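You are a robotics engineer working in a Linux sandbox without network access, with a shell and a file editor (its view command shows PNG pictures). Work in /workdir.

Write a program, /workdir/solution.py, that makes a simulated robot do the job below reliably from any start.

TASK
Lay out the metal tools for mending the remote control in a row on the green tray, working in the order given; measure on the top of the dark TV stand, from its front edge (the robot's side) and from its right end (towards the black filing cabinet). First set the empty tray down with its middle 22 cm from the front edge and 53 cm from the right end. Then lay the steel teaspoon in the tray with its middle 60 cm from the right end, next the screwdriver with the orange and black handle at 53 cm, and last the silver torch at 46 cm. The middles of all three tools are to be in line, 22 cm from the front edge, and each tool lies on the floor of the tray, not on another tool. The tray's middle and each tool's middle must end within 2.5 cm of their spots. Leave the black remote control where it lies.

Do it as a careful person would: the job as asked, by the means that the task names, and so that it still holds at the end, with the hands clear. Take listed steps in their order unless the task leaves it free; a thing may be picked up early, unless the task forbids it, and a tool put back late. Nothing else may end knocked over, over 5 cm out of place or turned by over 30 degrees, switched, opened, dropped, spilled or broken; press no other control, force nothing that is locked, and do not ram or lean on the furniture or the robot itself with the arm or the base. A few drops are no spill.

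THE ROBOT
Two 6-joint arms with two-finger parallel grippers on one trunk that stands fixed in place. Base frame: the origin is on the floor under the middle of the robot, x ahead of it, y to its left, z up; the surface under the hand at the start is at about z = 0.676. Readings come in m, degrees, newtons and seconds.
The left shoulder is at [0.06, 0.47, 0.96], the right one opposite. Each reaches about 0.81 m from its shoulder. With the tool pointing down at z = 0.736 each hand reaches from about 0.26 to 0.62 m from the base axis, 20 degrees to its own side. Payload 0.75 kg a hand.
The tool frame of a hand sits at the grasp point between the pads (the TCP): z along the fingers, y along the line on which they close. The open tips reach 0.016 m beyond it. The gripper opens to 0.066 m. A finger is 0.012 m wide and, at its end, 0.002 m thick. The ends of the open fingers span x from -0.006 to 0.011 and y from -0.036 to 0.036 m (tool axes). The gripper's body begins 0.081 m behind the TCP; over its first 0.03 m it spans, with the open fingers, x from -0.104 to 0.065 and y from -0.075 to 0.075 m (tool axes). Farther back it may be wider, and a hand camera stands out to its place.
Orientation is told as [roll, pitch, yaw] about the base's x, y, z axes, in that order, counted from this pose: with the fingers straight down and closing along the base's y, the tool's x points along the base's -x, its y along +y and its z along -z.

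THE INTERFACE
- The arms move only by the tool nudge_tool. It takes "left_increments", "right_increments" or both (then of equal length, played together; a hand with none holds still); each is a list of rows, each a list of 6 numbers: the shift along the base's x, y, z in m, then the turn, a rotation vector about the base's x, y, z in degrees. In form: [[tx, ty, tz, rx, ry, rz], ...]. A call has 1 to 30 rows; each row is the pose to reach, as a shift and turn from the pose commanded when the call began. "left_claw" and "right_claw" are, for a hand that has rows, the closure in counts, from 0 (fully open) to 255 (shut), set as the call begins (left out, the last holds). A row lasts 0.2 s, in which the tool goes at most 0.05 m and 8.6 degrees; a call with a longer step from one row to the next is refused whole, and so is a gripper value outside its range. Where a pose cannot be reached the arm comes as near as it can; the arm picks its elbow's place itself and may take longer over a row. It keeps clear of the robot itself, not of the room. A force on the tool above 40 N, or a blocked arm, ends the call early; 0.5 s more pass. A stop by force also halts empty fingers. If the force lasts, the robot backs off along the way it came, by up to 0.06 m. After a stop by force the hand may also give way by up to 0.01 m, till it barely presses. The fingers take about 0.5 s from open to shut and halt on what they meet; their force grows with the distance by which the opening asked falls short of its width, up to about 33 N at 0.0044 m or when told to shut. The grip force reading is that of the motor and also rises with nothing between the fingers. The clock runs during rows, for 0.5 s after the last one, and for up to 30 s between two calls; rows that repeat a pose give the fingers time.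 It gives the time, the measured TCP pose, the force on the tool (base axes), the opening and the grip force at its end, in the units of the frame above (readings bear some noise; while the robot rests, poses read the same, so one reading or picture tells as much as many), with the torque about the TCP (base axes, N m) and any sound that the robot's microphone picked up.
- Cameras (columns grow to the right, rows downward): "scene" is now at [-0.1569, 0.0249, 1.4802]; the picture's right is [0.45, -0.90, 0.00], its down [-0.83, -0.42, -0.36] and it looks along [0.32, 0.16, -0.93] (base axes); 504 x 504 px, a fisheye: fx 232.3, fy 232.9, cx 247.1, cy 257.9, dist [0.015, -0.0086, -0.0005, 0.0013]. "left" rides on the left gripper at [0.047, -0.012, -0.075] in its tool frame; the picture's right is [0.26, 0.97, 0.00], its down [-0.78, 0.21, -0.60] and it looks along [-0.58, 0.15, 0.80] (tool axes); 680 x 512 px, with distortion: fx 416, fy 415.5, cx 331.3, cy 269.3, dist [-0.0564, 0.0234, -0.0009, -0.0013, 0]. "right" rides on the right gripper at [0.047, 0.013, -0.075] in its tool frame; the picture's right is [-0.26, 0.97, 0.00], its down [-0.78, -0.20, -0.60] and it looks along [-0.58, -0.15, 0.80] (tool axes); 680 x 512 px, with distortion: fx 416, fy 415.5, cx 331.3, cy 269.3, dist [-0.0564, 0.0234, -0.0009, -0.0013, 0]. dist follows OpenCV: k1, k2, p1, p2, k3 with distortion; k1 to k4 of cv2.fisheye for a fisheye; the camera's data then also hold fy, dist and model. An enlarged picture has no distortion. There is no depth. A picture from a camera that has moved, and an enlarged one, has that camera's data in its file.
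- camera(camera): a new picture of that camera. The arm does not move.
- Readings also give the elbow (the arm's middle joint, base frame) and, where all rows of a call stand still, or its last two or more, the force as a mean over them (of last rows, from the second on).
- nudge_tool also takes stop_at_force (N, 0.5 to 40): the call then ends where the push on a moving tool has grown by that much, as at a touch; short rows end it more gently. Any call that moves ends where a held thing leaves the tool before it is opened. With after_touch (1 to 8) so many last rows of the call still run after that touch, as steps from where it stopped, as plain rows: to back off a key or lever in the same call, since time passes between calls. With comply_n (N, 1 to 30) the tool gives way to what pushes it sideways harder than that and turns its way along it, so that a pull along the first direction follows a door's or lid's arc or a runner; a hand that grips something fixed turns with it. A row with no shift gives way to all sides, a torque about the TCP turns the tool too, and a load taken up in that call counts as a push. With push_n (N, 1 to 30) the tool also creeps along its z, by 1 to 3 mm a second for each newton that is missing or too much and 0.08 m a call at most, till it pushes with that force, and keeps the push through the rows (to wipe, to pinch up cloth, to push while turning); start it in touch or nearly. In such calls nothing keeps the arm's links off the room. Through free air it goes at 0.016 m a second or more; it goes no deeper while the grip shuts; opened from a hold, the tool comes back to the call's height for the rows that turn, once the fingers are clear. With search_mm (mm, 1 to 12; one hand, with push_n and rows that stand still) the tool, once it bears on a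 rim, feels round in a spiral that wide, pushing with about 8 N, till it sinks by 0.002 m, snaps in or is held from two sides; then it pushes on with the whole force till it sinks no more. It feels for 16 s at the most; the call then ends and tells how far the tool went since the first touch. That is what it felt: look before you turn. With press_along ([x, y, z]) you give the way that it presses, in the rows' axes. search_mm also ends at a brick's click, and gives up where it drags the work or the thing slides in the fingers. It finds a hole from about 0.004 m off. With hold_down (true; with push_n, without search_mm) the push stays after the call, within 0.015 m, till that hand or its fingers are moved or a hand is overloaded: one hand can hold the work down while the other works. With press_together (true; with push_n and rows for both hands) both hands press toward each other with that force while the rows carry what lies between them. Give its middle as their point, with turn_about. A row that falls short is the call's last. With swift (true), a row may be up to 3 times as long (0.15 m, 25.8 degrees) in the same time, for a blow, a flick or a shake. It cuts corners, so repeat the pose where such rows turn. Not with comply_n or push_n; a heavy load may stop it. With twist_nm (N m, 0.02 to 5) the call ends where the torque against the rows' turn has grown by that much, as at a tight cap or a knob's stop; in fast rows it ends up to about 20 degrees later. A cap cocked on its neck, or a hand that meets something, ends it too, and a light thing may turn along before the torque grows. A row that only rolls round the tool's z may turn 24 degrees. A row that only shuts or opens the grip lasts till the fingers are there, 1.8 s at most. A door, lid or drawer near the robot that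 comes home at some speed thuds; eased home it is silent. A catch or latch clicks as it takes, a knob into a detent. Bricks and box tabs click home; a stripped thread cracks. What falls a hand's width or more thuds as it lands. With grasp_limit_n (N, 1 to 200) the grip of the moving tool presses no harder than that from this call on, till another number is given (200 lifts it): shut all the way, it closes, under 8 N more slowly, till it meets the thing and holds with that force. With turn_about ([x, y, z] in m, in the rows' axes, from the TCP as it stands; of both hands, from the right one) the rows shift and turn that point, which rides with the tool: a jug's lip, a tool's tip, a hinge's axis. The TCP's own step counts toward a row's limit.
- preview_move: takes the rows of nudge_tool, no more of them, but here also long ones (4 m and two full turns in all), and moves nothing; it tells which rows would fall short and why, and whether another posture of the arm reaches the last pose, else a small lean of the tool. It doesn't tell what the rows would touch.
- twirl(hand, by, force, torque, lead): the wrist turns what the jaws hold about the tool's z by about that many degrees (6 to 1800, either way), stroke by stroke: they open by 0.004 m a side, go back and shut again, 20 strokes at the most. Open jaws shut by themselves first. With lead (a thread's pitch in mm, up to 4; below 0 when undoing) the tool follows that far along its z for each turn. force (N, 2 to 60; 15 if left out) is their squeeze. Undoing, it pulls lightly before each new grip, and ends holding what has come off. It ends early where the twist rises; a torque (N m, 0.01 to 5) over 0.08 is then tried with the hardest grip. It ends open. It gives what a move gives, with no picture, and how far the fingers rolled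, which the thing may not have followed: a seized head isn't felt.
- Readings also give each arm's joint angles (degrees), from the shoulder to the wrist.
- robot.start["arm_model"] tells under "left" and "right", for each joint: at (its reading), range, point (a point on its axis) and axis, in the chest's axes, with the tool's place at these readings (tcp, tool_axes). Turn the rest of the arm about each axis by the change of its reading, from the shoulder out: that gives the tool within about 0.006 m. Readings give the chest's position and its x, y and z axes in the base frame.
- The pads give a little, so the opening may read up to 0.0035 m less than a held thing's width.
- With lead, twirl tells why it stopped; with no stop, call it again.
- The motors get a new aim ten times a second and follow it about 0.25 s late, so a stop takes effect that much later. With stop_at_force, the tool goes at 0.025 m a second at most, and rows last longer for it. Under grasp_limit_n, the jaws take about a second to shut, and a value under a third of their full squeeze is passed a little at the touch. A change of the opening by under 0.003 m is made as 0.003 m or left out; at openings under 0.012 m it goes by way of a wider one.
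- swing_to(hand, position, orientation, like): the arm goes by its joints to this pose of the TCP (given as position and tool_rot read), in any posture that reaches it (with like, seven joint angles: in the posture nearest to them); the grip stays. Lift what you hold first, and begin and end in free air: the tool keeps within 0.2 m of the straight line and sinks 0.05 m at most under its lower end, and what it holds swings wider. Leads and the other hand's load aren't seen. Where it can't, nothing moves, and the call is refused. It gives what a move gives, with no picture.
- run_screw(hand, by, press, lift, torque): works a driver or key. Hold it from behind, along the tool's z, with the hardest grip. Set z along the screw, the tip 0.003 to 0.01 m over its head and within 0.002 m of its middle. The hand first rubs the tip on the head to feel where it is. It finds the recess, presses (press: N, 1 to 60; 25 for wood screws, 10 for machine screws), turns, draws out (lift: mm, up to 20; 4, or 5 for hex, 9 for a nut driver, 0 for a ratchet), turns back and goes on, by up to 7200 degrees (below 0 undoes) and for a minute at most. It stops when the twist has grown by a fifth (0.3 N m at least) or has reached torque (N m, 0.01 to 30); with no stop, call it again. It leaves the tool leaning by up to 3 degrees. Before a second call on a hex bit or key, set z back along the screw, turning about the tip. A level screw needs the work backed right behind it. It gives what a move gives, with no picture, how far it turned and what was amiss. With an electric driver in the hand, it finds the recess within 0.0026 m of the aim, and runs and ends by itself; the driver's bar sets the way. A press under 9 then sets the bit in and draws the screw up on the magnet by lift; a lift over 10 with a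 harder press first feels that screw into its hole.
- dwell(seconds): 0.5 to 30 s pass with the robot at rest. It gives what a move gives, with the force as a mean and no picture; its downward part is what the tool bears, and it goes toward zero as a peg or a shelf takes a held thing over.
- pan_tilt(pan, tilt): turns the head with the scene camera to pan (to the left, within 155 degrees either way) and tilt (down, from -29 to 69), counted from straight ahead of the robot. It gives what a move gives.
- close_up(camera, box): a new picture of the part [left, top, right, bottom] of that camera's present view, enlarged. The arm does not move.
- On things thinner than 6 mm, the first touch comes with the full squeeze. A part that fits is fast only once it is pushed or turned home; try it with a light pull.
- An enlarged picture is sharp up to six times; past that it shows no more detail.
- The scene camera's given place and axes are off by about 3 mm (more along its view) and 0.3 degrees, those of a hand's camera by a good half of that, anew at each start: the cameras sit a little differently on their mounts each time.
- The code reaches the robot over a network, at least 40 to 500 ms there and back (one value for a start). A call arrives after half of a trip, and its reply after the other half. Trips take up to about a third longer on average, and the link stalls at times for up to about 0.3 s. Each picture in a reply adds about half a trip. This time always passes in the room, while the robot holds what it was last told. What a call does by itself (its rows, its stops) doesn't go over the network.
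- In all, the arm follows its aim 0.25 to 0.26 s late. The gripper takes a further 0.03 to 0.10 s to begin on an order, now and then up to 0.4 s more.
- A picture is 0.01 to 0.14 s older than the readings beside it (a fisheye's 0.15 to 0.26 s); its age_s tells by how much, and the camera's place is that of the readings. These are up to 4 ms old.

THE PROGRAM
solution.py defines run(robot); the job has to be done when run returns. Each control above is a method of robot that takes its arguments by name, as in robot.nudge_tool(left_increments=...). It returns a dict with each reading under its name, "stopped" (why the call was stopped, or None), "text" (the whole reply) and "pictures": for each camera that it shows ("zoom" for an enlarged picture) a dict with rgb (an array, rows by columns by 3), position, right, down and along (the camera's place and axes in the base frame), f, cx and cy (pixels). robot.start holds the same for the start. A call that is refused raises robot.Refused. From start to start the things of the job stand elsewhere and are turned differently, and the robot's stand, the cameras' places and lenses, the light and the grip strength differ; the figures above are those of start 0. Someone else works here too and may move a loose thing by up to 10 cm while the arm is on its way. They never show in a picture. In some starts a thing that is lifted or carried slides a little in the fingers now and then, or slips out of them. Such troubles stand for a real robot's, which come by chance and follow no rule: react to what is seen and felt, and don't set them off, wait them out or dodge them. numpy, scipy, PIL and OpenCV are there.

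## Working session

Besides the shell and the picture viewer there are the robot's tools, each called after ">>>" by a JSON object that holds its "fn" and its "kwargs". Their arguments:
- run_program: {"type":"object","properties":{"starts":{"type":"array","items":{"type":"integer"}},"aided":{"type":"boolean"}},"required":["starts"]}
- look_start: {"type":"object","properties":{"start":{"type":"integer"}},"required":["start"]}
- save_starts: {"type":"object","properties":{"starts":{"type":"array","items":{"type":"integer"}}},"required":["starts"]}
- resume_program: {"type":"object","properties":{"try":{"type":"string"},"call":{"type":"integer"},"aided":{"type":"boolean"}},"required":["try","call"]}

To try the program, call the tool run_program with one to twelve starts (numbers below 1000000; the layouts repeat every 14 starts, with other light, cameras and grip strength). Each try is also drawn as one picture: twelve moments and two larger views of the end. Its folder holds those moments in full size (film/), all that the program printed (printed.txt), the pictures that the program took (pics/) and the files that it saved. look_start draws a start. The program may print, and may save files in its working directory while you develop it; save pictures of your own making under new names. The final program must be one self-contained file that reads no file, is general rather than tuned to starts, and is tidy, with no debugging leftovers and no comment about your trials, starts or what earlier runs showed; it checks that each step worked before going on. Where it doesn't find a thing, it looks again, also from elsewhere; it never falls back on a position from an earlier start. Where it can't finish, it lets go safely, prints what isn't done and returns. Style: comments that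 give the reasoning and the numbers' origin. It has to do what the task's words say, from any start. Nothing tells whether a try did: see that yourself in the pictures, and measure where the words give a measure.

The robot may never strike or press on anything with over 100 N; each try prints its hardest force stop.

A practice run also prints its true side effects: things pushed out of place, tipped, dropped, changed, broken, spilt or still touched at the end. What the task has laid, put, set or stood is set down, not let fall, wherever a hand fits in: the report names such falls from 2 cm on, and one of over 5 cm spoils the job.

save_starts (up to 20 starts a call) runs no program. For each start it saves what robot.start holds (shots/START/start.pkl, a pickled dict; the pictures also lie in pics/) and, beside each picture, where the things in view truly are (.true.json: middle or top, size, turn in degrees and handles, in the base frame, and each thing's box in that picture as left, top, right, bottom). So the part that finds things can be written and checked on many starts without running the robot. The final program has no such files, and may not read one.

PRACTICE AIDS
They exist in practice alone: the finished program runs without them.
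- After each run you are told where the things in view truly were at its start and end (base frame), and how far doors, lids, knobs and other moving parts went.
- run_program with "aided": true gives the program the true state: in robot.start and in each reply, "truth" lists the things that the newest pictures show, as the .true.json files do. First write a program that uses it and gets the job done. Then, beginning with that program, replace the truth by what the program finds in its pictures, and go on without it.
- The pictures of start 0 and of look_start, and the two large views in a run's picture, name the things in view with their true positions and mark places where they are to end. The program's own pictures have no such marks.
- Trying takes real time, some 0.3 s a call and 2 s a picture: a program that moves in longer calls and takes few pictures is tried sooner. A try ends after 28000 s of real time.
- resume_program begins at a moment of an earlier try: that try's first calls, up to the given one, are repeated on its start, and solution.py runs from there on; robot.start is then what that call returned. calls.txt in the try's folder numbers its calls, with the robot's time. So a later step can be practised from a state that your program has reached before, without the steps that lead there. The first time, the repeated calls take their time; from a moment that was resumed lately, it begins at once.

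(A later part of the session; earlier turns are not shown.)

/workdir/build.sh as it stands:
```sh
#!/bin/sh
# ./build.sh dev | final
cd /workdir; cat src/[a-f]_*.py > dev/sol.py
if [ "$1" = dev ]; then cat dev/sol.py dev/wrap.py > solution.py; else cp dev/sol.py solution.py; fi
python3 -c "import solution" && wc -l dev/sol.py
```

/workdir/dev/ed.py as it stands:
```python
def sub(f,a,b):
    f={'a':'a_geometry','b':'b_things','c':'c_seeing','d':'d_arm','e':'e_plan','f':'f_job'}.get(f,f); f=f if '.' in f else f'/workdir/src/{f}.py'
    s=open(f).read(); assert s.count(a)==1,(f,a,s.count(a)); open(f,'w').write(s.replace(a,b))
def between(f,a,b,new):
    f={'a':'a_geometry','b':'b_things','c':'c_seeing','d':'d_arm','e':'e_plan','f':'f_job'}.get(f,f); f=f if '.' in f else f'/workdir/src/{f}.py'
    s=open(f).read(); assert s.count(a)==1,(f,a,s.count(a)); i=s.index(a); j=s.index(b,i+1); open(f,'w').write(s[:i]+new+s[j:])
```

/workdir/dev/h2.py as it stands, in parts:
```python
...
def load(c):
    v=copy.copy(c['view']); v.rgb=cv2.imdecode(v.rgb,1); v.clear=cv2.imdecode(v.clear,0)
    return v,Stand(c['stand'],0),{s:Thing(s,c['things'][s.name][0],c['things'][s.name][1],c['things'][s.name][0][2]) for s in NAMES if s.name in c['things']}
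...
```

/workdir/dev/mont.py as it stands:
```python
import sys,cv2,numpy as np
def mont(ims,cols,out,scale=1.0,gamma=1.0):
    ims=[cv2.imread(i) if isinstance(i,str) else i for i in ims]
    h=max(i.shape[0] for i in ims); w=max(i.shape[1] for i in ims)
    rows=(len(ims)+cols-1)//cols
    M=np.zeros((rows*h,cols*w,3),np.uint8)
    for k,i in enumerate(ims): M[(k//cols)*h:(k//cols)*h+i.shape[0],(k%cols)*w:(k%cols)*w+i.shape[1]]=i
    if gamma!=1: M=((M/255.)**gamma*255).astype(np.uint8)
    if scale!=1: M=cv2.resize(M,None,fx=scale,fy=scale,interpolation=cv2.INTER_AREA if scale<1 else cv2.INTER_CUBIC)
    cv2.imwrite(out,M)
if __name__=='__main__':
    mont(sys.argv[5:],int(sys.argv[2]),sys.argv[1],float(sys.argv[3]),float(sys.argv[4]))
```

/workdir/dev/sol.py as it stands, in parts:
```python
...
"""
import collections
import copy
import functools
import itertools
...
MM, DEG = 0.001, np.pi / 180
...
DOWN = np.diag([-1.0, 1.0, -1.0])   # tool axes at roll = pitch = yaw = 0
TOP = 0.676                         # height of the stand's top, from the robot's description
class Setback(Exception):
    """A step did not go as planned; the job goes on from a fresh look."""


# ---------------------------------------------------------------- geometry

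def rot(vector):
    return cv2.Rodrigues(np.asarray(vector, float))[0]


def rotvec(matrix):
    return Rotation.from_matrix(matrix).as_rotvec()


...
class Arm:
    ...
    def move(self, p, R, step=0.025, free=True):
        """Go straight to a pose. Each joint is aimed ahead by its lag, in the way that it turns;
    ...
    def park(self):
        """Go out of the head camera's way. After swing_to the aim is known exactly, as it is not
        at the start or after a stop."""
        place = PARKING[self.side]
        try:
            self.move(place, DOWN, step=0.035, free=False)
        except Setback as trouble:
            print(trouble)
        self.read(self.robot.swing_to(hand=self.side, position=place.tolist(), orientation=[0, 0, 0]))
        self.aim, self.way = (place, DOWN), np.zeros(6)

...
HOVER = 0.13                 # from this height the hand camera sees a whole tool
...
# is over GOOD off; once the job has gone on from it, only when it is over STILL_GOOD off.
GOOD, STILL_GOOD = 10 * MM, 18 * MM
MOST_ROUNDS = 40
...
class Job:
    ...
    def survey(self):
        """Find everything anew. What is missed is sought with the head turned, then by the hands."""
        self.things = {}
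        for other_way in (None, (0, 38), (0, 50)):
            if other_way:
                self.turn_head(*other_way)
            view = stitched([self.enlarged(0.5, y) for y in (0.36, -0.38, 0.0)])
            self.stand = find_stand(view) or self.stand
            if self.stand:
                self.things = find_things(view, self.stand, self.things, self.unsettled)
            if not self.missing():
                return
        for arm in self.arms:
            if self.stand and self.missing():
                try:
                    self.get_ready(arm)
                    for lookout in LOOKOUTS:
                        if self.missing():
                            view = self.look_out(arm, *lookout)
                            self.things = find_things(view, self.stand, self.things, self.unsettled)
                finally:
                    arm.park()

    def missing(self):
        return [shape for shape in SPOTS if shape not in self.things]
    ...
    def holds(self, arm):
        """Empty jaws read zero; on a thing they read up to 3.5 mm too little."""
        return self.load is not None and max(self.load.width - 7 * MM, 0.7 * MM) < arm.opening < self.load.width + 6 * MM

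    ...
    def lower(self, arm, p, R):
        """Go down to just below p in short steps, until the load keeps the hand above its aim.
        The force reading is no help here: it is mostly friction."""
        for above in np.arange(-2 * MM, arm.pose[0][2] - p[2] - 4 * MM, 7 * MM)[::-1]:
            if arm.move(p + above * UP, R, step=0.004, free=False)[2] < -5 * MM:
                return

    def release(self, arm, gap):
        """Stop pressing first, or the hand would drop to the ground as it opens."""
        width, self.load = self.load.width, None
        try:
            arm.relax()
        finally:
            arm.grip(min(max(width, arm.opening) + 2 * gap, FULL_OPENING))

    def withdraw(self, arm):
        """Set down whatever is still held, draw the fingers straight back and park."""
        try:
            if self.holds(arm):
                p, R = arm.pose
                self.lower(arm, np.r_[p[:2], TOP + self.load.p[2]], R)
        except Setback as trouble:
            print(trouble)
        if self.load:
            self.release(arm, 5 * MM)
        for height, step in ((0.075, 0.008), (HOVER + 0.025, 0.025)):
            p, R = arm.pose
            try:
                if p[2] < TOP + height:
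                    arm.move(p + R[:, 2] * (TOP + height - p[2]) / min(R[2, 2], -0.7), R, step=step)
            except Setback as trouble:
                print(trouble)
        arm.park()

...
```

```bash
cd /workdir; cp -r src src_v3; python3 - <<'E'
import sys; sys.path.insert(0,'dev')
from ed import *
sub('a','import collections\n','import collections\nimport contextlib\n')
sub('a','''the job goes on from a fresh look."""

''','''the job goes on from a fresh look."""


@contextlib.contextmanager
def come_what_may():
    """For steps on the way to safety: a setback is told, and what follows is done all the same."""
    try:
        yield
    except Setback as trouble:
        print(trouble)

''')
sub('d','''        try:
            self.move(place, DOWN, step=0.035, free=False)
        except Setback as trouble:
            print(trouble)
''','''        with come_what_may():
            self.move(place, DOWN, step=0.035, free=False)
''')
between('f','''        try:
            if self.holds(arm):
                p, R = arm.pose
                self.lower(''','''        arm.park()

    def transfer''','''        with come_what_may():
            if self.holds(arm):
                p, R = arm.pose
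                self.lower(arm, np.r_[p[:2], TOP + self.load.p[2]], R)
        with come_what_may():
            if self.load:
                self.release(arm, 5 * MM)
        for height, step in ((0.075, 0.008), (HOVER + 0.025, 0.025)):
            p, R = arm.pose
            with come_what_may():
                if p[2] < TOP + height:
                    arm.move(p + R[:, 2] * (TOP + height - p[2]) / min(R[2, 2], -0.7), R, step=step)
''')
sub('f','GOOD, STILL_GOOD = 10 * MM, 18 * MM','GOOD, STILL_GOOD = 10 * MM, 17 * MM')
E
cat dev/ed.py; diff -r src_v3 src; ./build.sh dev
```

```text
def sub(f,a,b):
    f={'a':'a_geometry','b':'b_things','c':'c_seeing','d':'d_arm','e':'e_plan','f':'f_job'}.get(f,f); f=f if '.' in f else f'/workdir/src/{f}.py'
    s=open(f).read(); assert s.count(a)==1,(f,a,s.count(a)); open(f,'w').write(s.replace(a,b))
def between(f,a,b,new):
    f={'a':'a_geometry','b':'b_things','c':'c_seeing','d':'d_arm','e':'e_plan','f':'f_job'}.get(f,f); f=f if '.' in f else f'/workdir/src/{f}.py'
    s=open(f).read(); assert s.count(a)==1,(f,a,s.count(a)); i=s.index(a); j=s.index(b,i+1); open(f,'w').write(s[:i]+new+s[j:])
diff -r src_v3/a_geometry.py src/a_geometry.py
8a9
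> import contextlib
25a27,35
> 
> 
> @contextlib.contextmanager
> def come_what_may():
>     """For steps on the way to safety: a setback is told, and what follows is done all the same."""
>     try:
>         yield
>     except Setback as trouble:
>         print(trouble)
diff -r src_v3/d_arm.py src/d_arm.py
177c177
<         try:
---
>         with come_what_may():
179,180d178
<         except Setback as trouble:
<             print(trouble)
diff -r src_v3/f_job.py src/f_job.py
7c7
< GOOD, STILL_GOOD = 10 * MM, 18 * MM
---
> GOOD, STILL_GOOD = 10 * MM, 17 * MM
238c238
<         try:
---
>         with come_what_may():
242,245c242,244
<         except Setback as trouble:
<             print(trouble)
<         if self.load:
<             self.release(arm, 5 * MM)
---
>         with come_what_may():
>             if self.load:
>                 self.release(arm, 5 * MM)
248c247
<             try:
---
>             with come_what_may():
251,252d249
<             except Setback as trouble:
<                 print(trouble)
1408 dev/sol.py
```

>>> {"fn": "run_program", "kwargs": {"starts": [1407,1408,1409,1410,1411,1412,1413], "aided": false}}

```text
start 1407: the program ran to its end; ended at 339 s after 202 calls; force stops 0; side effects: none; picture: runs/021_start1407/film.png
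truly, at the start (base frame, m): tent peg tray middle [0.386, 0.149, 0.696], turned 0.0 degrees; tv stand top top [0.423, 0.029, 0.676], turned -90.0 degrees; teaspoon middle [0.297, -0.138, 0.683], turned -90.0 degrees; cross screwdriver middle [0.498, -0.15, 0.691], turned 0.0 degrees; torch middle [0.469, -0.253, 0.698], turned 0.0 degrees; remote control middle [0.42, -0.334, 0.685], turned -90.0 degrees
truly, at the end (base frame, m): tent peg tray middle [0.424, 0.047, 0.696], turned 0.0 degrees; tv stand top top [0.423, 0.029, 0.676], turned -90.0 degrees; teaspoon middle [0.426, 0.117, 0.687], turned 1.0 degrees; cross screwdriver middle [0.422, 0.049, 0.695], turned 0.0 degrees; torch middle [0.418, -0.018, 0.702], turned 1.0 degrees; remote control middle [0.42, -0.334, 0.685], turned -90.0 degrees; exercise ball middle [0.42, 0.737, 0.894], turned -90.0 degrees
right hand: screwdriver to x 0.528, y -0.175
the screwdriver is not where it was seen
left hand: teaspoon to x 0.566, y 0.396
left hand: tray to x 0.427, y 0.045
left hand: teaspoon to x 0.428, y 0.115
right hand: screwdriver to x 0.428, y 0.045
right hand: torch to x 0.429, y -0.025
Done: tray 2 mm off, teaspoon 2 mm off, screwdriver 3 mm off, torch 4 mm off.

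start 1408: the program ran to its end; ended at 661 s after 389 calls; force stops 0; side effects: none; picture: runs/021_start1408/film.png
truly, at the start (base frame, m): tent peg tray middle [0.504, 0.263, 0.696], turned 0.0 degrees; tv stand top top [0.523, -0.021, 0.676], turned -90.0 degrees; teaspoon middle [0.313, -0.19, 0.683], turned -90.0 degrees; cross screwdriver middle [0.57, -0.233, 0.691], turned 0.0 degrees; torch middle [0.578, -0.3, 0.698], turned 0.0 degrees; remote control middle [0.551, -0.44, 0.685], turned -90.0 degrees
truly, at the end (base frame, m): tent peg tray middle [0.52, 0.002, 0.696], turned 0.0 degrees; tv stand top top [0.523, -0.021, 0.676], turned -90.0 degrees; teaspoon middle [0.521, 0.071, 0.687], turned 178.0 degrees; cross screwdriver middle [0.52, 0.006, 0.695], turned -1.0 degrees; torch middle [0.52, -0.06, 0.702], turned 0.0 degrees; exercise ball middle [0.52, 0.687, 0.894], turned -90.0 degrees
left hand: tray to x 0.519, y 0.005
right hand: teaspoon to x 0.339, y -0.065
the teaspoon has moved
right hand: teaspoon to x 0.339, y -0.035
left hand: teaspoon to x 0.518, y 0.075
the teaspoon has moved
left hand: teaspoon to x 0.518, y 0.075
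the teaspoon has moved
left hand: teaspoon to x 0.518, y 0.075
the teaspoon has moved
left hand: teaspoon to x 0.518, y 0.075
the teaspoon has moved
right hand: teaspoon to x 0.339, y -0.005
the teaspoon is not where it was seen
right hand: teaspoon to x 0.339, y -0.065
the teaspoon is not where it was seen
left hand: teaspoon to x 0.518, y 0.075
the teaspoon has moved
left hand: teaspoon to x 0.518, y 0.075
the teaspoon has moved
left hand: teaspoon to x 0.399, y 0.235
the teaspoon is not where it was seen
right hand: teaspoon to x 0.339, y -0.065
the teaspoon does not seem to sit well in the fingers
left hand: teaspoon to x 0.339, y 0.145
left hand: teaspoon to x 0.518, y 0.075
right hand: screwdriver to x 0.518, y 0.005
right hand: torch to x 0.519, y -0.065
Done: tray 1 mm off, teaspoon 3 mm off, screwdriver 3 mm off, torch 6 mm off.

start 1409: the program ran to its end; ended at 279 s after 179 calls; force stops 0; side effects: none; picture: runs/021_start1409/film.png
truly, at the start (base frame, m): tent peg tray middle [0.434, 0.173, 0.696], turned 0.0 degrees; tv stand top top [0.473, 0.029, 0.676], turned -90.0 degrees; teaspoon middle [0.361, -0.281, 0.683], turned -90.0 degrees; cross screwdriver middle [0.54, -0.195, 0.691], turned 0.0 degrees; torch middle [0.586, -0.346, 0.698], turned 0.0 degrees; remote control middle [0.47, -0.462, 0.685], turned -90.0 degrees
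truly, at the end (base frame, m): tent peg tray middle [0.474, 0.051, 0.696], turned 0.0 degrees; tv stand top top [0.473, 0.029, 0.676], turned -90.0 degrees; teaspoon middle [0.477, 0.121, 0.687], turned -1.0 degrees; cross screwdriver middle [0.472, 0.051, 0.695], turned -2.0 degrees; torch middle [0.47, -0.014, 0.702], turned 0.0 degrees; remote control middle [0.47, -0.462, 0.685], turned -90.0 degrees
left hand: tray to x 0.475, y 0.050
right hand: teaspoon to x 0.296, y -0.022
left hand: teaspoon to x 0.477, y 0.120
right hand: screwdriver to x 0.477, y 0.050
right hand: torch to x 0.477, y -0.020
Done: tray 4 mm off, teaspoon 6 mm off, screwdriver 3 mm off, torch 6 mm off.

start 1410: the program ran to its end; ended at 602 s after 384 calls; force stops 0; side effects: none; picture: runs/021_start1410/film.png
truly, at the start (base frame, m): tent peg tray middle [0.486, 0.169, 0.696], turned 0.0 degrees; tv stand top top [0.523, 0.079, 0.676], turned -90.0 degrees; teaspoon middle [0.36, -0.238, 0.683], turned -90.0 degrees; cross screwdriver middle [0.595, -0.104, 0.691], turned 0.0 degrees; torch middle [0.504, -0.276, 0.698], turned 0.0 degrees; remote control middle [0.556, -0.34, 0.685], turned -90.0 degrees
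truly, at the end (base frame, m): tent peg tray middle [0.527, 0.1, 0.696], turned 0.0 degrees; tv stand top top [0.523, 0.079, 0.676], turned -90.0 degrees; teaspoon middle [0.527, 0.168, 0.687], turned -1.0 degrees; cross screwdriver middle [0.525, 0.098, 0.695], turned -1.0 degrees; torch middle [0.523, 0.03, 0.702], turned -2.0 degrees
right hand: screwdriver to x 0.501, y -0.142
left hand: tray to x 0.519, y 0.108
right hand: teaspoon to x 0.340, y -0.023
left hand: teaspoon to x 0.521, y 0.178
the teaspoon is not where it was seen
right hand: teaspoon to x 0.340, y 0.007
left hand: teaspoon to x 0.521, y 0.178
right hand: screwdriver to x 0.361, y -0.083
left hand: screwdriver to x 0.522, y 0.108
left hand: screwdriver to x 0.522, y 0.108
right hand: torch to x 0.341, y -0.053
left hand: torch to x 0.523, y 0.038
left hand: torch to x 0.523, y 0.038
Done: tray 7 mm off, teaspoon 6 mm off, screwdriver 5 mm off, torch 5 mm off.

start 1411: the program ran to its end; ended at 344 s after 242 calls; force stops 0; side effects: none; picture: runs/021_start1411/film.png
truly, at the start (base frame, m): tent peg tray middle [0.392, 0.264, 0.696], turned 0.0 degrees; tv stand top top [0.423, -0.021, 0.676], turned -90.0 degrees; teaspoon middle [0.295, -0.104, 0.683], turned -90.0 degrees; cross screwdriver middle [0.538, -0.201, 0.691], turned 0.0 degrees; torch middle [0.443, -0.323, 0.698], turned 0.0 degrees; remote control middle [0.42, -0.388, 0.685], turned -90.0 degrees
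truly, at the end (base frame, m): tent peg tray middle [0.422, -0.001, 0.696], turned 0.0 degrees; tv stand top top [0.423, -0.021, 0.676], turned -90.0 degrees; teaspoon middle [0.427, 0.07, 0.687], turned -178.0 degrees; cross screwdriver middle [0.421, 0.005, 0.695], turned 1.0 degrees; torch middle [0.424, -0.068, 0.702], turned 179.0 degrees; exercise ball middle [0.42, 0.687, 0.894], turned -90.0 degrees; remote control middle [0.42, -0.388, 0.685], turned -90.0 degrees
right hand: screwdriver to x 0.525, y -0.251
left hand: teaspoon to x 0.587, y 0.349
left hand: tray to x 0.426, y -0.001
left hand: teaspoon to x 0.426, y 0.069
the left arm stopped: stopped in row 10 (left hand): the held thing left the tool; the commanded pose is now the measured one
left hand: teaspoon to x 0.426, y 0.069
right hand: screwdriver to x 0.426, y -0.001
right hand: torch to x 0.426, y -0.071
Done: tray 2 mm off, teaspoon 3 mm off, screwdriver 4 mm off, torch 1 mm off.

start 1412: the program ran to its end; ended at 268 s after 187 calls; force stops 0; side effects: none; picture: runs/021_start1412/film.png
truly, at the start (base frame, m): tent peg tray middle [0.546, 0.215, 0.696], turned 0.0 degrees; tv stand top top [0.523, -0.021, 0.676], turned -90.0 degrees; teaspoon middle [0.331, -0.195, 0.683], turned -90.0 degrees; cross screwdriver middle [0.575, -0.253, 0.691], turned 0.0 degrees; torch middle [0.568, -0.304, 0.698], turned 0.0 degrees; remote control middle [0.52, -0.395, 0.685], turned -90.0 degrees
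truly, at the end (base frame, m): tent peg tray middle [0.522, 0.002, 0.696], turned 0.0 degrees; tv stand top top [0.523, -0.021, 0.676], turned -90.0 degrees; teaspoon middle [0.522, 0.073, 0.687], turned -1.0 degrees; cross screwdriver middle [0.519, 0.004, 0.695], turned -1.0 degrees; torch middle [0.521, -0.063, 0.702], turned 0.0 degrees; exercise ball middle [0.52, 0.687, 0.894], turned -90.0 degrees
left hand: tray to x 0.513, y -0.006
the tray lies otherwise than it seemed
left hand: tray to x 0.513, y -0.006
right hand: teaspoon to x 0.333, y -0.077
left hand: teaspoon to x 0.515, y 0.064
right hand: screwdriver to x 0.515, y -0.006
right hand: torch to x 0.516, y -0.076
Done: tray 5 mm off, teaspoon 3 mm off, screwdriver 3 mm off, torch 6 mm off.

start 1413: the program ran to its end; ended at 647 s after 411 calls; force stops 0; side effects: none; picture: runs/021_start1413/film.png
truly, at the start (base frame, m): tent peg tray middle [0.489, 0.204, 0.696], turned 0.0 degrees; tv stand top top [0.523, -0.021, 0.676], turned -90.0 degrees; teaspoon middle [0.347, -0.132, 0.683], turned -90.0 degrees; cross screwdriver middle [0.637, -0.216, 0.691], turned 0.0 degrees; torch middle [0.591, -0.304, 0.698], turned 0.0 degrees; remote control middle [0.482, -0.44, 0.685], turned -90.0 degrees
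truly, at the end (base frame, m): tent peg tray middle [0.526, -0.001, 0.696], turned 0.0 degrees; tv stand top top [0.523, -0.021, 0.676], turned -90.0 degrees; teaspoon middle [0.531, 0.072, 0.687], turned 4.0 degrees; cross screwdriver middle [0.529, 0.004, 0.695], turned -1.0 degrees; torch middle [0.525, -0.06, 0.702], turned 0.0 degrees; remote control middle [0.482, -0.44, 0.685], turned -90.0 degrees; exercise ball middle [0.52, 0.687, 0.894], turned -90.0 degrees
left hand: tray to x 0.523, y 0.011
right hand: teaspoon to x 0.343, y -0.058
the right arm stopped: stopped in row 3 (right hand): the held thing left the tool; the commanded pose is now the measured one
right hand: teaspoon to x 0.343, y -0.058
left hand: teaspoon to x 0.524, y 0.081
right hand: screwdriver to x 0.524, y 0.011
the screwdriver does not seem to sit well in the fingers
right hand: screwdriver to x 0.524, y 0.011
the right arm stopped: stopped in row 12 (right hand): the held thing left the tool; the commanded pose is now the measured one
left hand: screwdriver to x 0.603, y 0.331
left hand: tray to x 0.523, y 0.011
left hand: teaspoon to x 0.524, y 0.081
left hand: screwdriver to x 0.523, y 0.011
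the left arm stopped: stopped in row 5 (left hand): the held thing left the tool; the commanded pose is now the measured one
left hand: screwdriver to x 0.523, y 0.011
left hand: screwdriver to x 0.525, y 0.011
right hand: torch to x 0.525, y -0.059
Done: tray 8 mm off, teaspoon 9 mm off, screwdriver 5 mm off, torch 8 mm off.
```

```bash
cd /workdir; grep -E "SURVEY|PLAN|>>|sight|held|STOP|cal " runs/021_start1408/dev.txt | sed -n 20,140p | cut -c1-170 | grep -v "hand: "
```

```text
[ 50    84]   sight [ 310.5 -188.3] -89.8 pitch 0 was [ 309.8 -189. ]
[ 52    85]   cal 12 dp [0.2 0.  0.4] {'tray': 0.87, 'teas': 0.92}
[ 52    85]   sight [ 310.3 -189. ] -89.8 pitch 0 was [ 310.5 -188.3]
[ 56    90]   cal 13 dp [0. 0. 0.] {'teas': 0.0}
[ 56    90]   sight [ 295.2 -184.1] -88.6 pitch 0 was [ 310.3 -189. ]
[ 60    98] >> the teaspoon has moved
[ 63    98] SURVEY 14 5.1s goal [519   5] tray [518   3] 0 | scre [ 566 -232] -0 | torc [ 576 -299] 0 | teas [ 377 -232] -97 | remo [ 545 -435] 0
[ 63    98] PLAN r:teas c9 g0-p-10 r0,0 ->0.339,-0.035,-90 5.3s unsettled []
[ 66   116]   cal 15 dp [-0.1  1.  -0.1] {'st': 0.29, 'tray': 0.87, 'scre': 0.89, 'teas': 0.69}
[ 66   116]   sight [ 378.4 -232.1] -96.7 pitch 0 was [ 376.6 -232.4]
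[ 68   117]   cal 16 dp [ 0.1 -0.2  0.8] {'st': 0.09, 'tray': 0.81, 'teas': 0.65}
[ 68   117]   sight [ 378. -232.] -96.6 pitch 0 was [ 378.4 -232.1]
[ 71   121]   cal 17 dp [-0.3  0.1  0.2] {'tray': 0.74, 'teas': 0.6}
[ 71   121]   sight [ 377.8 -232.6] -96.8 pitch 0 was [ 378. -232.]
[ 73   123]   cal 18 dp [ 0.1  0.2 -0.1] {'tray': 0.63, 'teas': 0.52}
[ 73   123]   sight [ 377.5 -233.1] -96.9 pitch 0 was [ 377.8 -232.6]
[ 77   129]   held 19 agree 0.6 slide [-2.1 -1.1 -1.1] [-0.2  4.3 -1. ] seen [ 379. -229.  737.] -97.6
[ 82   133]   held 20 agree 0.55 slide [ 2.7 -0.1 -1. ] [-0.   0.9  0. ] seen [339. -39. 696.] -89.8
[ 95   150] SURVEY 21 4.8s goal [519   5] tray [518   3] 0 | scre [ 566 -232] -0 | torc [ 576 -299] 0 | teas [338 -31] 92 | remo [ 545 -435] 0
[ 95   150] PLAN l:teas c5 g0-p-30 r0,0 ->0.518,0.075,-180 0.4s unsettled []
[ 99   164]   cal 22 dp [-2.1  0.2 -0.2] {'st': 0.71, 'tray': 0.89, 'scre': 0.85, 'torc': 0.62, 'teas': 0.61}
[ 99   164]   sight [338.8 -31.2] 92.4 pitch 0 was [337.7 -31. ]
[101   165]   cal 23 dp [-0.2 -0.3 -0.2] {'st': 0.69, 'tray': 0.87, 'scre': 0.54, 'torc': 0.55, 'teas': 0.54}
[101   165]   sight [338.7 -31. ] 93.3 pitch 0 was [338.8 -31.2]
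[104   169]   cal 24 dp [-0.2 -0.3 -0.2] {'tray': 0.89, 'teas': 0.47}
[104   169]   sight [337.8 -14.7] 95.9 pitch 0 was [338.7 -31. ]
[109   178] >> the teaspoon has moved
[112   178] SURVEY 25 4.7s goal [519   5] tray [518   3] 0 | scre [ 566 -232] -0 | torc [ 576 -299] 0 | teas [338 -31] 92 | remo [ 545 -435] 0
[112   178] PLAN l:teas c5 g0-p-20 r0,0 ->0.518,0.075,-180 0.4s unsettled []
[115   191]   cal 26 dp [ 0.2 -0.1 -0. ] {'st': 0.74, 'tray': 0.87, 'scre': 0.87, 'torc': 0.64, 'teas': 0.59}
[115   191]   sight [338.6 -29.5] 92.3 pitch 0 was [337.8 -30.6]
[117   192]   cal 27 dp [-0.1 -0.   0. ] {'st': 0.71, 'tray': 0.91, 'scre': 0.68, 'torc': 0.58, 'teas': 0.56}
[117   192]   sight [338.6 -29.8] 93.0 pitch 0 was [338.6 -29.5]
[120   196]   cal 28 dp [-0.1 -0.2 -0.2] {'tray': 0.9, 'teas': 0.53}
[120   196]   sight [338.3 -30. ] 93.7 pitch 0 was [338.6 -29.8]
[122   198]   cal 29 dp [-0.3 -0.4 -0.2] {'tray': 0.91, 'teas': 0.49}
[122   198]   sight [337.7 -15.1] 96.3 pitch 0 was [338.3 -30. ]
[126   208] >> the teaspoon has moved
[129   208] SURVEY 30 5.0s goal [519   5] tray [518   3] 0 | scre [ 566 -232] -0 | torc [ 576 -299] 0 | teas [338 -31] 92 | remo [ 545 -435] 0
[129   208] PLAN l:teas c7 g0-p-30 r0,0 ->0.518,0.075,-180 0.5s unsettled []
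[133   221]   cal 31 dp [0.3 0.3 0. ] {'st': 0.72, 'tray': 0.88, 'scre': 0.81, 'torc': 0.63, 'teas': 0.61}
[133   221]   sight [338.6 -31.2] 92.4 pitch 0 was [337.8 -31. ]
[135   223]   cal 32 dp [-0.  -0.1  0. ] {'st': 0.69, 'tray': 0.86, 'scre': 0.53, 'torc': 0.56, 'teas': 0.54}
[135   223]   sight [338.7 -30.7] 93.2 pitch 0 was [338.6 -31.2]
[138   226]   cal 33 dp [-0.1 -0.2 -0.2] {'tray': 0.89, 'teas': 0.47}
[138   226]   sight [337.7 -14.7] 96.0 pitch 0 was [338.7 -30.7]
[143   236] >> the teaspoon has moved
[146   236] SURVEY 34 4.8s goal [519   5] tray [518   3] 0 | scre [ 566 -232] -0 | torc [ 576 -299] 0 | teas [338 -31] 92 | remo [ 545 -435] 0
[146   236] PLAN l:teas c7 g0-p-20 r0,0 ->0.518,0.075,-180 0.5s unsettled []
[149   248]   cal 35 dp [0.2 0.2 0. ] {'st': 0.74, 'tray': 0.88, 'scre': 0.87, 'torc': 0.65, 'teas': 0.57}
[149   248]   sight [338.7 -30.8] 92.4 pitch 0 was [337.8 -30.9]
[151   250]   cal 36 dp [-0.  -0.1  0.1] {'st': 0.72, 'tray': 0.9, 'scre': 0.67, 'torc': 0.6, 'teas': 0.58}
[151   250]   sight [338.6 -30.8] 93.1 pitch 0 was [338.7 -30.8]
[155   254]   cal 37 dp [-0.3 -0.4 -0.1] {'tray': 0.89, 'teas': 0.54}
[155   254]   sight [338.4 -30.1] 93.9 pitch 0 was [338.6 -30.8]
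[157   256]   cal 38 dp [-0.1 -0.4 -0.2] {'tray': 0.9, 'teas': 0.52}
[157   256]   sight [337.5 -15.5] 96.5 pitch 0 was [338.4 -30.1]
[161   266] >> the teaspoon has moved
[164   266] SURVEY 39 4.9s goal [519   5] tray [518   3] 0 | scre [ 566 -232] -0 | torc [ 576 -299] 0 | teas [338 -31] 92 | remo [ 545 -435] 0
[164   266] PLAN r:teas c8 g0+p-20 r0,0 ->0.339,-0.005,90 6.6s unsettled []
[168   285]   cal 40 dp [ 0.  -0.2 -0.4] {'st': 0.21, 'tray': 0.9, 'teas': 0.46}
[168   285]   sight [338.4 -31.1] 91.7 pitch 0 was [337.7 -31. ]
[170   287]   cal 41 dp [-0.1 -0.   0.1] {'st': 0.18, 'tray': 0.91, 'teas': 0.44}
[173   294] >> the teaspoon is not where it was seen
[176   294] SURVEY 42 5.0s goal [519   5] tray [518   3] 0 | scre [ 566 -232] -0 | torc [ 576 -299] 0 | teas [338 -31] 92 | remo [ 545 -435] 0
[176   294] PLAN r:teas c8 g0+p-10 r0,0 ->0.339,-0.065,90 6.8s unsettled []
[179   313]   cal 43 dp [ 0.5 -0.1 -0. ] {'st': 0.27, 'tray': 0.91, 'teas': 0.47}
[179   313]   sight [338.5 -32.4] 91.7 pitch 0 was [337.8 -30.8]
[181   314]   cal 44 dp [-0.   0.4 -0. ] {'st': 0.2, 'tray': 0.92, 'teas': 0.44}
[184   321] >> the teaspoon is not where it was seen
[187   321] SURVEY 45 4.8s goal [519   5] tray [518   3] -180 | scre [ 566 -232] -0 | torc [ 576 -299] 0 | teas [338 -31] 92 | remo [ 545 -435] 0
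[187   321] PLAN l:teas c9 g1-p-20 r0,0 ->0.518,0.075,-180 6.4s unsettled []
[190   340]   cal 46 dp [ 0.3  0.4 -0. ] {'st': 0.74, 'tray': 0.89, 'scre': 0.87, 'torc': 0.64, 'teas': 0.57}
[190   340]   sight [338.6 -30.6] 92.4 pitch 0 was [337.8 -30.6]
[192   341]   cal 47 dp [0.2 0.1 0.1] {'st': 0.71, 'tray': 0.89, 'scre': 0.71, 'torc': 0.6, 'teas': 0.57}
[192   341]   sight [338.4 -30.8] 93.1 pitch 0 was [338.6 -30.6]
[195   345]   cal 48 dp [-0.2 -0.4 -0.1] {'tray': 0.9, 'teas': 0.55}
[195   345]   sight [338.3 -30.1] 93.8 pitch 0 was [338.4 -30.8]
[197   347]   cal 49 dp [-0.1 -0.4 -0.2] {'tray': 0.87, 'teas': 0.5}
[197   347]   sight [337.4 -15.1] 96.7 pitch 0 was [338.3 -30.1]
[201   356] >> the teaspoon has moved
[204   356] SURVEY 50 5.1s goal [519   5] tray [518   3] 0 | scre [ 566 -232] -0 | torc [ 576 -299] 0 | teas [338 -31] 92 | remo [ 545 -435] 0
[204   356] PLAN l:teas c9 g1-p-30 r0,0 ->0.518,0.075,-180 6.8s unsettled []
[208   376]   cal 51 dp [ 0.1  0.5 -0.1] {'st': 0.72, 'tray': 0.88, 'scre': 0.81, 'torc': 0.62, 'teas': 0.56}
[208   376]   sight [338.7 -31.6] 92.7 pitch 0 was [337.7 -31.1]
[210   378]   cal 52 dp [0.2 0.1 0.3] {'st': 0.67, 'tray': 0.88, 'scre': 0.52, 'torc': 0.55, 'teas': 0.53}
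[210   378]   sight [338.6 -31.2] 93.4 pitch 0 was [338.7 -31.6]
[213   382]   cal 53 dp [-0.  -0.1 -0. ] {'tray': 0.88, 'teas': 0.49}
[213   382]   sight [337.7 -14.2] 96.1 pitch 0 was [338.6 -31.2]
[218   391] >> the teaspoon has moved
[221   391] SURVEY 54 5.1s goal [519   5] tray [518   3] 0 | scre [ 566 -232] -0 | torc [ 576 -299] 0 | teas [338 -31] 92 | remo [ 545 -435] 0
[221   391] PLAN l:teas c9 g0+p20 r0,0 ->0.399,0.235,-0 6.6s unsettled []
[224   410]   cal 55 dp [0.  1.4 0.5] {'st': 0.5, 'tray': 0.88, 'teas': 0.47}
[224   410]   sight [338.6 -31.4] 91.4 pitch 0 was [337.7 -30.9]
[226   412]   cal 56 dp [-0.   0.3  0.2] {'st': 0.6, 'tray': 0.91, 'teas': 0.44}
[229   419] >> the teaspoon is not where it was seen
[232   419] SURVEY 57 5.3s goal [519   5] tray [518   3] 0 | scre [ 566 -232] -0 | torc [ 576 -299] 0 | teas [338 -31] 92 | remo [ 545 -435] 0
[232   419] PLAN r:teas c9 g0+p0 r0,0 ->0.339,-0.065,90 6.9s unsettled []
[235   438]   cal 58 dp [ 0.2 -0.  -0.1] {'st': 0.31, 'tray': 0.91, 'teas': 0.49}
[235   438]   sight [338.5 -32. ] 91.4 pitch 0 was [337.7 -30.9]
[237   440]   cal 59 dp [0.2 0.6 0.1] {'st': 0.37, 'tray': 0.93, 'teas': 0.46}
[237   440]   sight [338.3 -33.8] 90.9 pitch 0 was [338.5 -32. ]
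[241   444]   cal 60 dp [-0.1  0.6  0.2] {'tray': 0.92, 'teas': 0.49}
[241   444]   sight [338.1 -35.7] 90.6 pitch 0 was [338.3 -33.8]
[243   446]   cal 61 dp [0.1 0.3 0.1] {'tray': 0.89, 'teas': 0.43}
[243   446]   sight [337.5 -36.5] 90.3 pitch 0 was [338.1 -35.7]
[247   451]   held 62 agree 0.33 slide [ 0.8  0.4 -0.1] [ 0.  -0.2 -0.1] seen [341. -36. 696.] 90.2
[256   468] >> the teaspoon does not seem to sit well in the fingers
[259   468] SURVEY 63 5.7s goal [519   5] tray [518   3] 0 | scre [ 566 -232] -0 | torc [ 576 -299] 0 | teas [345 -28] 88 | remo [ 545 -435] 0
[259   468] PLAN l:teas c10 g0-p-10 r0,0 ->0.339,0.145,90 6.7s unsettled ['teas']
```

```bash
cd /workdir; R=runs/021_start1408; python3 dev/mont.py tmp/m.jpg 3 0.8 1 $R/v016_*.jpg $R/v020_*.jpg $R/v022_*.jpg $R/v024_*.jpg $R/v041_*.jpg $R/v062_*.jpg; python3 - <<'E'
import cv2
im=cv2.imread('/workdir/runs/021_start1408/v021_survey.jpg'); print(im.shape); cv2.imwrite('/workdir/tmp/s.jpg',im)
E
```

```text
(532, 1133, 3)
```

View /workdir/tmp/m.jpg

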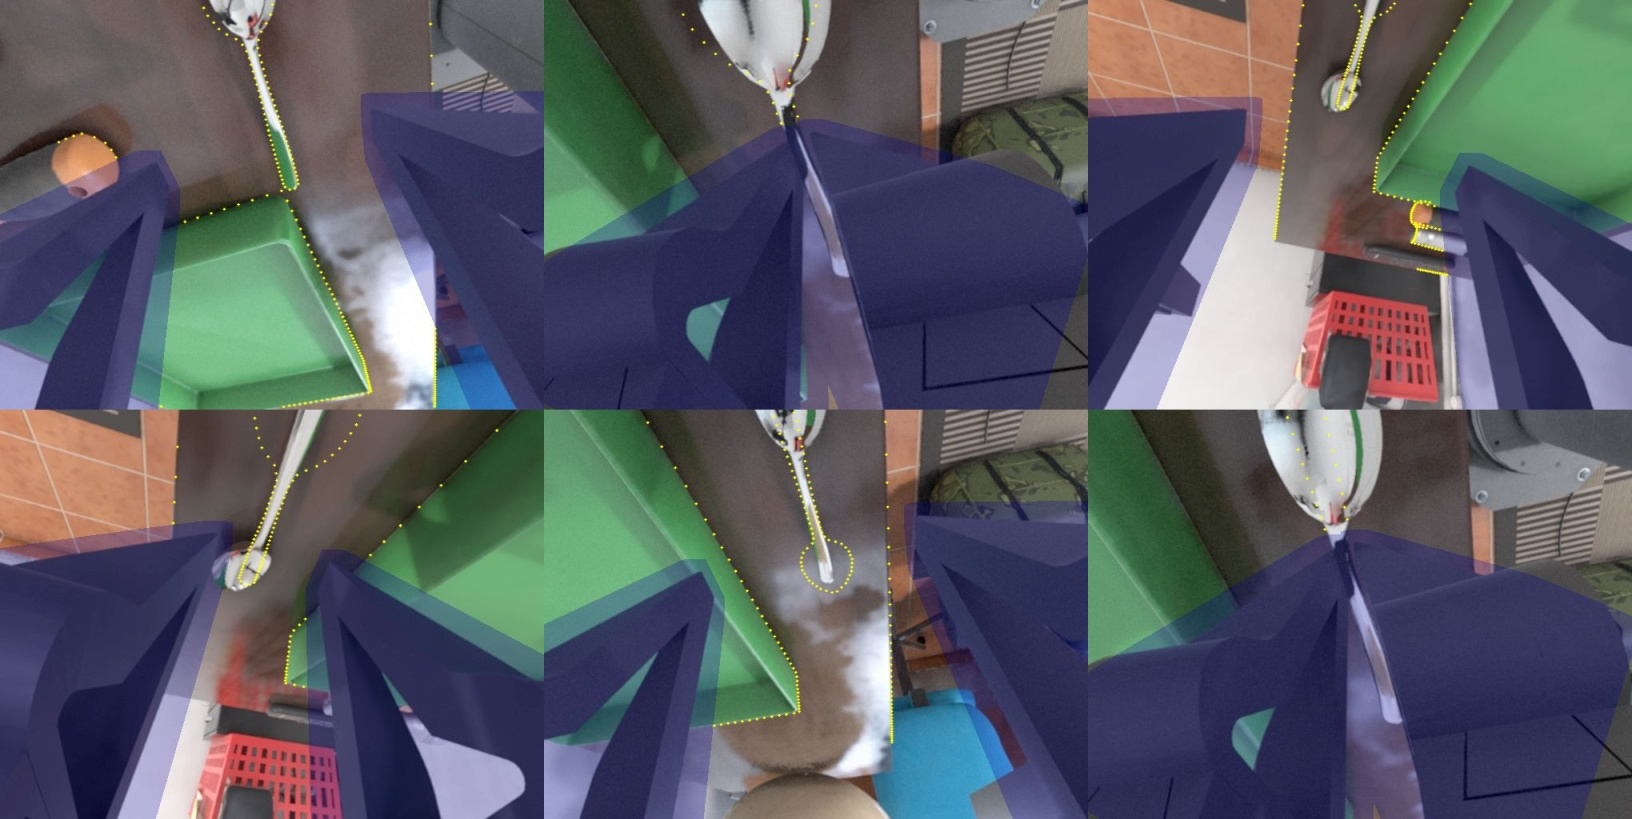

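```bash
cd /workdir; echo 1410; grep -E "SURVEY|PLAN|>>|held|STOP" runs/021_start1410/dev.txt | cut -c1-170 | grep -v "hand: " | sed -n 6,60p; echo 1413;  grep -E "SURVEY|PLAN|>>|held|STOP|blocked" runs/021_start1413/dev.txt | cut -c1-170 | grep -v "hand: " | sed -n 14,70p
```

```text
1410
[ 47    66] PLAN l:tray c0 g4+p-10 r0,0 ->0.519,0.108,-180 0.1s unsettled []
[ 80   117] SURVEY 17 5.0s goal [520 108] tray [524 108] 0 | scre [ 501 -147] 1 | torc [ 506 -270] 1 | teas [ 360 -232] -90 | remo [ 555 -330] 0
[ 80   117] PLAN r:teas c5 g0-p-10 r0,0 ->0.340,-0.023,-90 4.9s unsettled []
[ 94   146]   held 22 agree 0.65 slide [ 0.5 -1.1 -0.8] [-0.1  1.2 -0.6] seen [ 361. -231.  696.] -89.9
[ 97   150]   held 23 agree 0.63 slide [ 0.2 -1.1 -0.8] [-0.1  1.4 -0.6] seen [340. -23. 696.] -90.1
[110   167] SURVEY 24 4.6s goal [519 108] tray [524 108] 0 | scre [ 501 -147] 1 | torc [ 506 -270] 1 | teas [340 -22] -89 | remo [ 555 -330] 0
[110   167] PLAN l:teas c1 g0+p-20 r0,0 ->0.521,0.178,0 0.5s unsettled []
[123   195] >> the teaspoon is not where it was seen
[126   195] SURVEY 28 5.0s goal [520 108] tray [524 108] 0 | scre [ 501 -147] 1 | torc [ 506 -270] 1 | teas [363 -88] -89 | remo [ 555 -330] 0
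[126   195] PLAN r:teas c5 g0-p-20 r0,0 ->0.340,0.007,-90 7.2s unsettled []
[140   228]   held 33 agree 0.6 slide [ 0.1 -0.8 -1.2] [-0.2  2.1 -0.5] seen [365. -86. 697.] -88.8
[143   230]   held 34 agree 0.59 slide [ 0.6 -0.8 -1.2] [-0.2  1.8 -0.5] seen [340.   6. 695.] -90.1
[156   249] SURVEY 35 4.9s goal [519 108] tray [524 108] 0 | scre [ 501 -147] 1 | torc [ 506 -270] 1 | teas [340   9] -89 | remo [ 555 -330] 0
[156   249] PLAN l:teas c1 g0+p-20 r0,0 ->0.521,0.178,0 0.5s unsettled []
[172   277]   held 40 agree 0.93 slide [-0.9  0.6 -0.2] [ 0.1 -0.3 -0.1] seen [355.  24. 738.] -81.8
[177   283]   held 41 agree 0.97 slide [-0.6  0.7 -0.1] [ 0.1 -0.1 -0.2] seen [520. 178. 699.] -0.1
[190   299] SURVEY 42 4.9s goal [520 108] tray [524 108] -180 | scre [ 501 -147] 1 | torc [ 506 -270] 1 | teas [523 177] -0 | remo [ 555 -330] 0
[190   299] PLAN r:scre c14 g0-p0 r0,-10 ->0.361,-0.083,-90 2.5s unsettled []
[206   331]   held 47 agree 0.76 slide [-1.4 -1.  -1.5] [-0.1  0.6  0.3] seen [ 463. -136.  736.] -30.8
[209   335]   held 48 agree 0.88 slide [-1.7 -0.4 -1.1] [-0.1 -0.1  0.6] seen [362. -80. 737.] -88.8
[224   356] SURVEY 49 5.0s goal [519 108] tray [524 108] 0 | scre [369 -82] -89 | torc [ 506 -270] 1 | teas [523 177] -0 | remo [ 555 -330] 0
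[224   356] PLAN l:scre c10 g0+p-20 r10,0 ->0.522,0.108,0 3.9s unsettled []
[239   387]   held 54 agree 0.85 slide [ 2.5  2.8 -1.4] [-0.2  1.4  1.9] seen [368. -83. 733.] -86.3
[242   391]   held 55 agree 0.67 slide [ 2.2  2.1 -1.2] [-0.1  0.8  1.1] seen [523. 110. 739.] 1.7
[257   411] SURVEY 56 5.2s goal [519 108] tray [525 107] 1 | scre [523  98] 1 | torc [ 506 -270] 1 | teas [523 176] -0 | remo [ 555 -330] 0
[257   411] PLAN l:scre c1 g0+p-20 r0,0 ->0.522,0.108,1 0.3s unsettled []
[273   437]   held 61 agree 0.92 slide [-1.4  1.3 -0.9] [0.1 0.9 0.2] seen [523.  97. 699.] 0.7
[276   438]   held 62 agree 0.92 slide [-1.4  1.3 -1. ] [0.  1.  0.3] seen [521. 109. 699.] 0.8
[289   454] SURVEY 63 5.0s goal [519 108] tray [526 107] 1 | scre [524 106] 0 | torc [ 506 -270] 1 | teas [524 176] -0 | remo [ 555 -330] 0
[289   454] PLAN r:torc c13 g0+p0 r0,0 ->0.341,-0.053,-90 4.7s unsettled []
[303   483]   held 68 agree 0.91 slide [-0.8  0.2 -1.5] [ 0.  -1.6 -0.7] seen [ 508. -267.  692.] -0.2
[306   487]   held 69 agree 0.61 slide [ 0.8  0.3 -1.7] [ 0.1 -0.9 -0. ] seen [340. -56. 693.] -89.4
[319   505] SURVEY 70 4.8s goal [519 108] tray [526 107] -179 | scre [524 106] 0 | torc [343 -47] -90 | teas [524 176] -0 | remo [ 555 -330] 0
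[319   505] PLAN l:torc c7 g0+p-30 r0,-10 ->0.523,0.038,1 0.4s unsettled []
[335   534]   held 75 agree 0.94 slide [-0.5  1.3 -0. ] [ 0.1 -0.  -0.1] seen [359. -37. 737.] -81.6
[340   540]   held 76 agree 0.7 slide [-5.1  1.9 -2.8] [-0.3  2.3  1.1] seen [518.  39. 697.] 1.5
[353   556] SURVEY 77 3.8s goal [519 108] tray [526 107] 1 | scre [524 106] 0 | torc [536  33] -1 | teas [524 176] -0 | remo [ 555 -330] 0
[353   556] PLAN l:torc c10 g0+p-30 r-10,-10 ->0.523,0.038,1 3.0s unsettled []
[368   583]   held 82 agree 0.48 slide [-0.3  2.3  0.8] [ 0.2 -0.7  0.3] seen [539.  37. 697.] -0.6
[371   584]   held 83 agree 0.67 slide [-3.1  3.  -0.1] [-0.4  2.1  1.7] seen [520.  41. 699.] 2.2
[384   601] SURVEY 84 3.9s goal [519 108] tray [526 107] 1 | scre [524 106] 0 | torc [525  37] -1 | teas [524 176] -0 | remo [ 555 -330] 0
[384   601] >> Done: tray 7 mm off, teaspoon 6 mm off, screwdriver 5 mm off, torch 5 mm off.
1413
[101   169] PLAN l:teas c5 g0+p-30 r0,0 ->0.524,0.081,1 0.4s unsettled []
[114   195]   blocked [ 3 17] of 24 0.1s
[117   198]   held 27 agree 0.91 slide [-0.4  0.4 -0.5] [ 0. -1. -0.] seen [358. -46. 742.] -82.8
[122   203]   held 28 agree 0.95 slide [-0.9  0.3 -0.9] [ 0.1 -0.4 -0.1] seen [524.  82. 699.] 0.6
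[135   220] SURVEY 29 4.9s goal [523  11] tray [525   8] 1 | scre [ 637 -209] -0 | torc [ 594 -297] 0 | teas [524  79] 1 | remo [ 480 -430] 0
[135   220] PLAN r:scre c10 g0+p-30 r0,10 ->0.524,0.011,1 2.8s unsettled []
[148   247]   blocked [ 2 22] of 26 0.1s
[151   250]   held 34 agree 0.3 slide [-0.4 -1.4  1.4] [ 0.3 -2.3 -1.2] seen [ 634. -200.  743.] -1.0
[154   252]   held 35 agree 0.34 slide [-0.3 -1.6  0.9] [ 0.3 -1.9 -1.3] seen [ 637. -214.  740.] -1.3
[166   271] >> the screwdriver does not seem to sit well in the fingers
[169   271] SURVEY 36 5.9s goal [523  11] tray [525   8] 1 | scre [ 636 -205] -0 | torc [ 594 -297] 0 | teas [524  79] 1 | remo [ 480 -430] 0
[169   271] PLAN r:scre c13 g0+p-20 r10,10 ->0.524,0.011,1 2.6s unsettled ['scre']
[181   299]   blocked [ 2 22] of 26 0.1s
[184   302]   held 41 agree 0.5 slide [ 1.  -0.3 -1.2] [ 0.3  0.2 -1.4] seen [ 633. -198.  733.] -1.0
[185   306] STOP stopped in row 12 (right hand): the held thing left the tool; the comm [[0.2395, 0.3797, 1.0475], [0.483, -0.0206, 0.7692]]
[190   314] >> the right arm stopped: stopped in row 12 (right hand): the held thing left the tool; the commanded pose is now the measured one
[193   314] SURVEY 42 5.4s goal [523  11] tray [482 114] 6 | scre [575   6] -41 | torc [ 594 -298] 1 | teas [473 181] 5 | remo [ 480 -430] 0
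[193   314] PLAN l:scre c14 g0+p-20 r0,0 ->0.603,0.331,-0 0.8s unsettled ['scre']
[207   342]   blocked [ 3 27] of 30 0.1s
[210   345]   held 47 agree 0.29 slide [-0.4 -0.8 -1.2] [ 0.1  0.7 -0.8] seen [577.  28. 757.] -39.7
[214   351]   held 48 agree 0.49 slide [-0.1  0.  -1.7] [ 0.1  0.3 -0.5] seen [600. 332. 775.] -0.6
[232   375] SURVEY 49 7.1s goal [523  11] tray [482 114] 6 | scre [606 330] 0 | torc [ 594 -298] 1 | teas [473 181] 5 | remo [ 480 -430] 0
[232   375] PLAN l:tray c2 g0-p-20 r0,0 ->0.523,0.011,-0 0.1s unsettled ['teas', 'scre']
[257   419] SURVEY 54 7.0s goal [523  11] tray [524   9] 180 | scre [606 330] 0 | torc [ 594 -298] 1 | teas [523  77] -1 | remo [ 480 -430] 0
[257   419] PLAN l:teas c6 g0+p-30 r0,0 ->0.524,0.081,-0 0.2s unsettled ['teas', 'scre']
[271   448]   blocked None of 2 0.0s
[273   449]   held 59 agree 0.96 slide [-0.5  0.5 -0.2] [ 0.2  0.3 -0.3] seen [524.  80. 700.] -2.2
[276   450]   held 60 agree 0.94 slide [-0.6  0.5 -0.2] [ 0.1  0.4 -0.3] seen [521.  83. 699.] -0.1
[289   467] SURVEY 61 5.9s goal [523  11] tray [524   9] -0 | scre [606 330] 0 | torc [ 594 -298] 1 | teas [527  82] 5 | remo [ 480 -430] 0
[289   467] PLAN l:scre c5 g0+p-20 r0,-10 ->0.523,0.011,-0 0.1s unsettled ['scre']
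[301   492]   blocked [12 30] of 34 0.0s
[303   495] STOP stopped in row 5 (left hand): the held thing left the tool; the comman [[0.539, 0.2675, 0.7442], [0.2594, -0.4403, 1.0475]]
[309   505] >> the left arm stopped: stopped in row 5 (left hand): the held thing left the tool; the commanded pose is now the measured one
[312   505] SURVEY 66 5.6s goal [523  11] tray [524   9] 180 | scre [600 319] 0 | torc [ 594 -298] 1 | teas [527  82] 5 | remo [ 480 -430] 0
[312   505] PLAN l:scre c8 g0+p-20 r0,-10 ->0.523,0.011,-0 0.1s unsettled ['scre']
[324   528]   blocked [11 29] of 33 0.0s
[327   532]   held 71 agree 0.69 slide [-0.4  1.1 -1.7] [0.1 0.8 0. ] seen [576. 222. 741.] -0.1
[332   537]   held 72 agree 0.92 slide [-0.5  0.2 -2.6] [ 0.2  1.3 -0.8] seen [523.  11. 699.] -0.9
[345   554] SURVEY 73 3.8s goal [523  11] tray [526   7] -180 | scre [525   1] -3 | torc [ 594 -298] 0 | teas [529  80] 6 | remo [ 480 -430] 0
[345   554] PLAN l:scre c10 g0+p-20 r-10,-10 ->0.525,0.011,0 2.4s unsettled []
[357   578]   blocked None of 3 0.0s
[359   579]   held 78 agree 0.88 slide [-1.6  1.5 -3.9] [-0.2  2.3  1.1] seen [523.  -2. 696.] -1.5
[362   580]   held 79 agree 0.85 slide [-1.2  1.3 -4.1] [-0.2  2.4  1. ] seen [522.  14. 696.] 0.8
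[375   597] SURVEY 80 3.8s goal [523  11] tray [528   6] -180 | scre [528  12] 0 | torc [ 594 -298] 1 | teas [531  79] 5 | remo [ 480 -430] 0
[375   597] PLAN r:torc c4 g0+p-20 r0,10 ->0.525,-0.059,0 0.2s unsettled []
[389   620]   blocked [11 19] of 27 0.0s
[392   624]   held 85 agree 0.62 slide [-0.9  0.  -1.5] [ 0.  -0.9  0. ] seen [ 567. -207.  735.] 0.6
[397   628]   held 86 agree 0.78 slide [-1.3  0.7 -0.5] [ 0.2 -0.  -0.9] seen [523. -57. 699.] -0.9
[411   646] SURVEY 87 4.1s goal [523  11] tray [528   6] -180 | scre [528  12] 0 | torc [529 -54] 1 | teas [531  79] 5 | remo [ 480 -430] 0
[411   646] >> Done: tray 8 mm off, teaspoon 9 mm off, screwdriver 5 mm off, torch 8 mm off.
```

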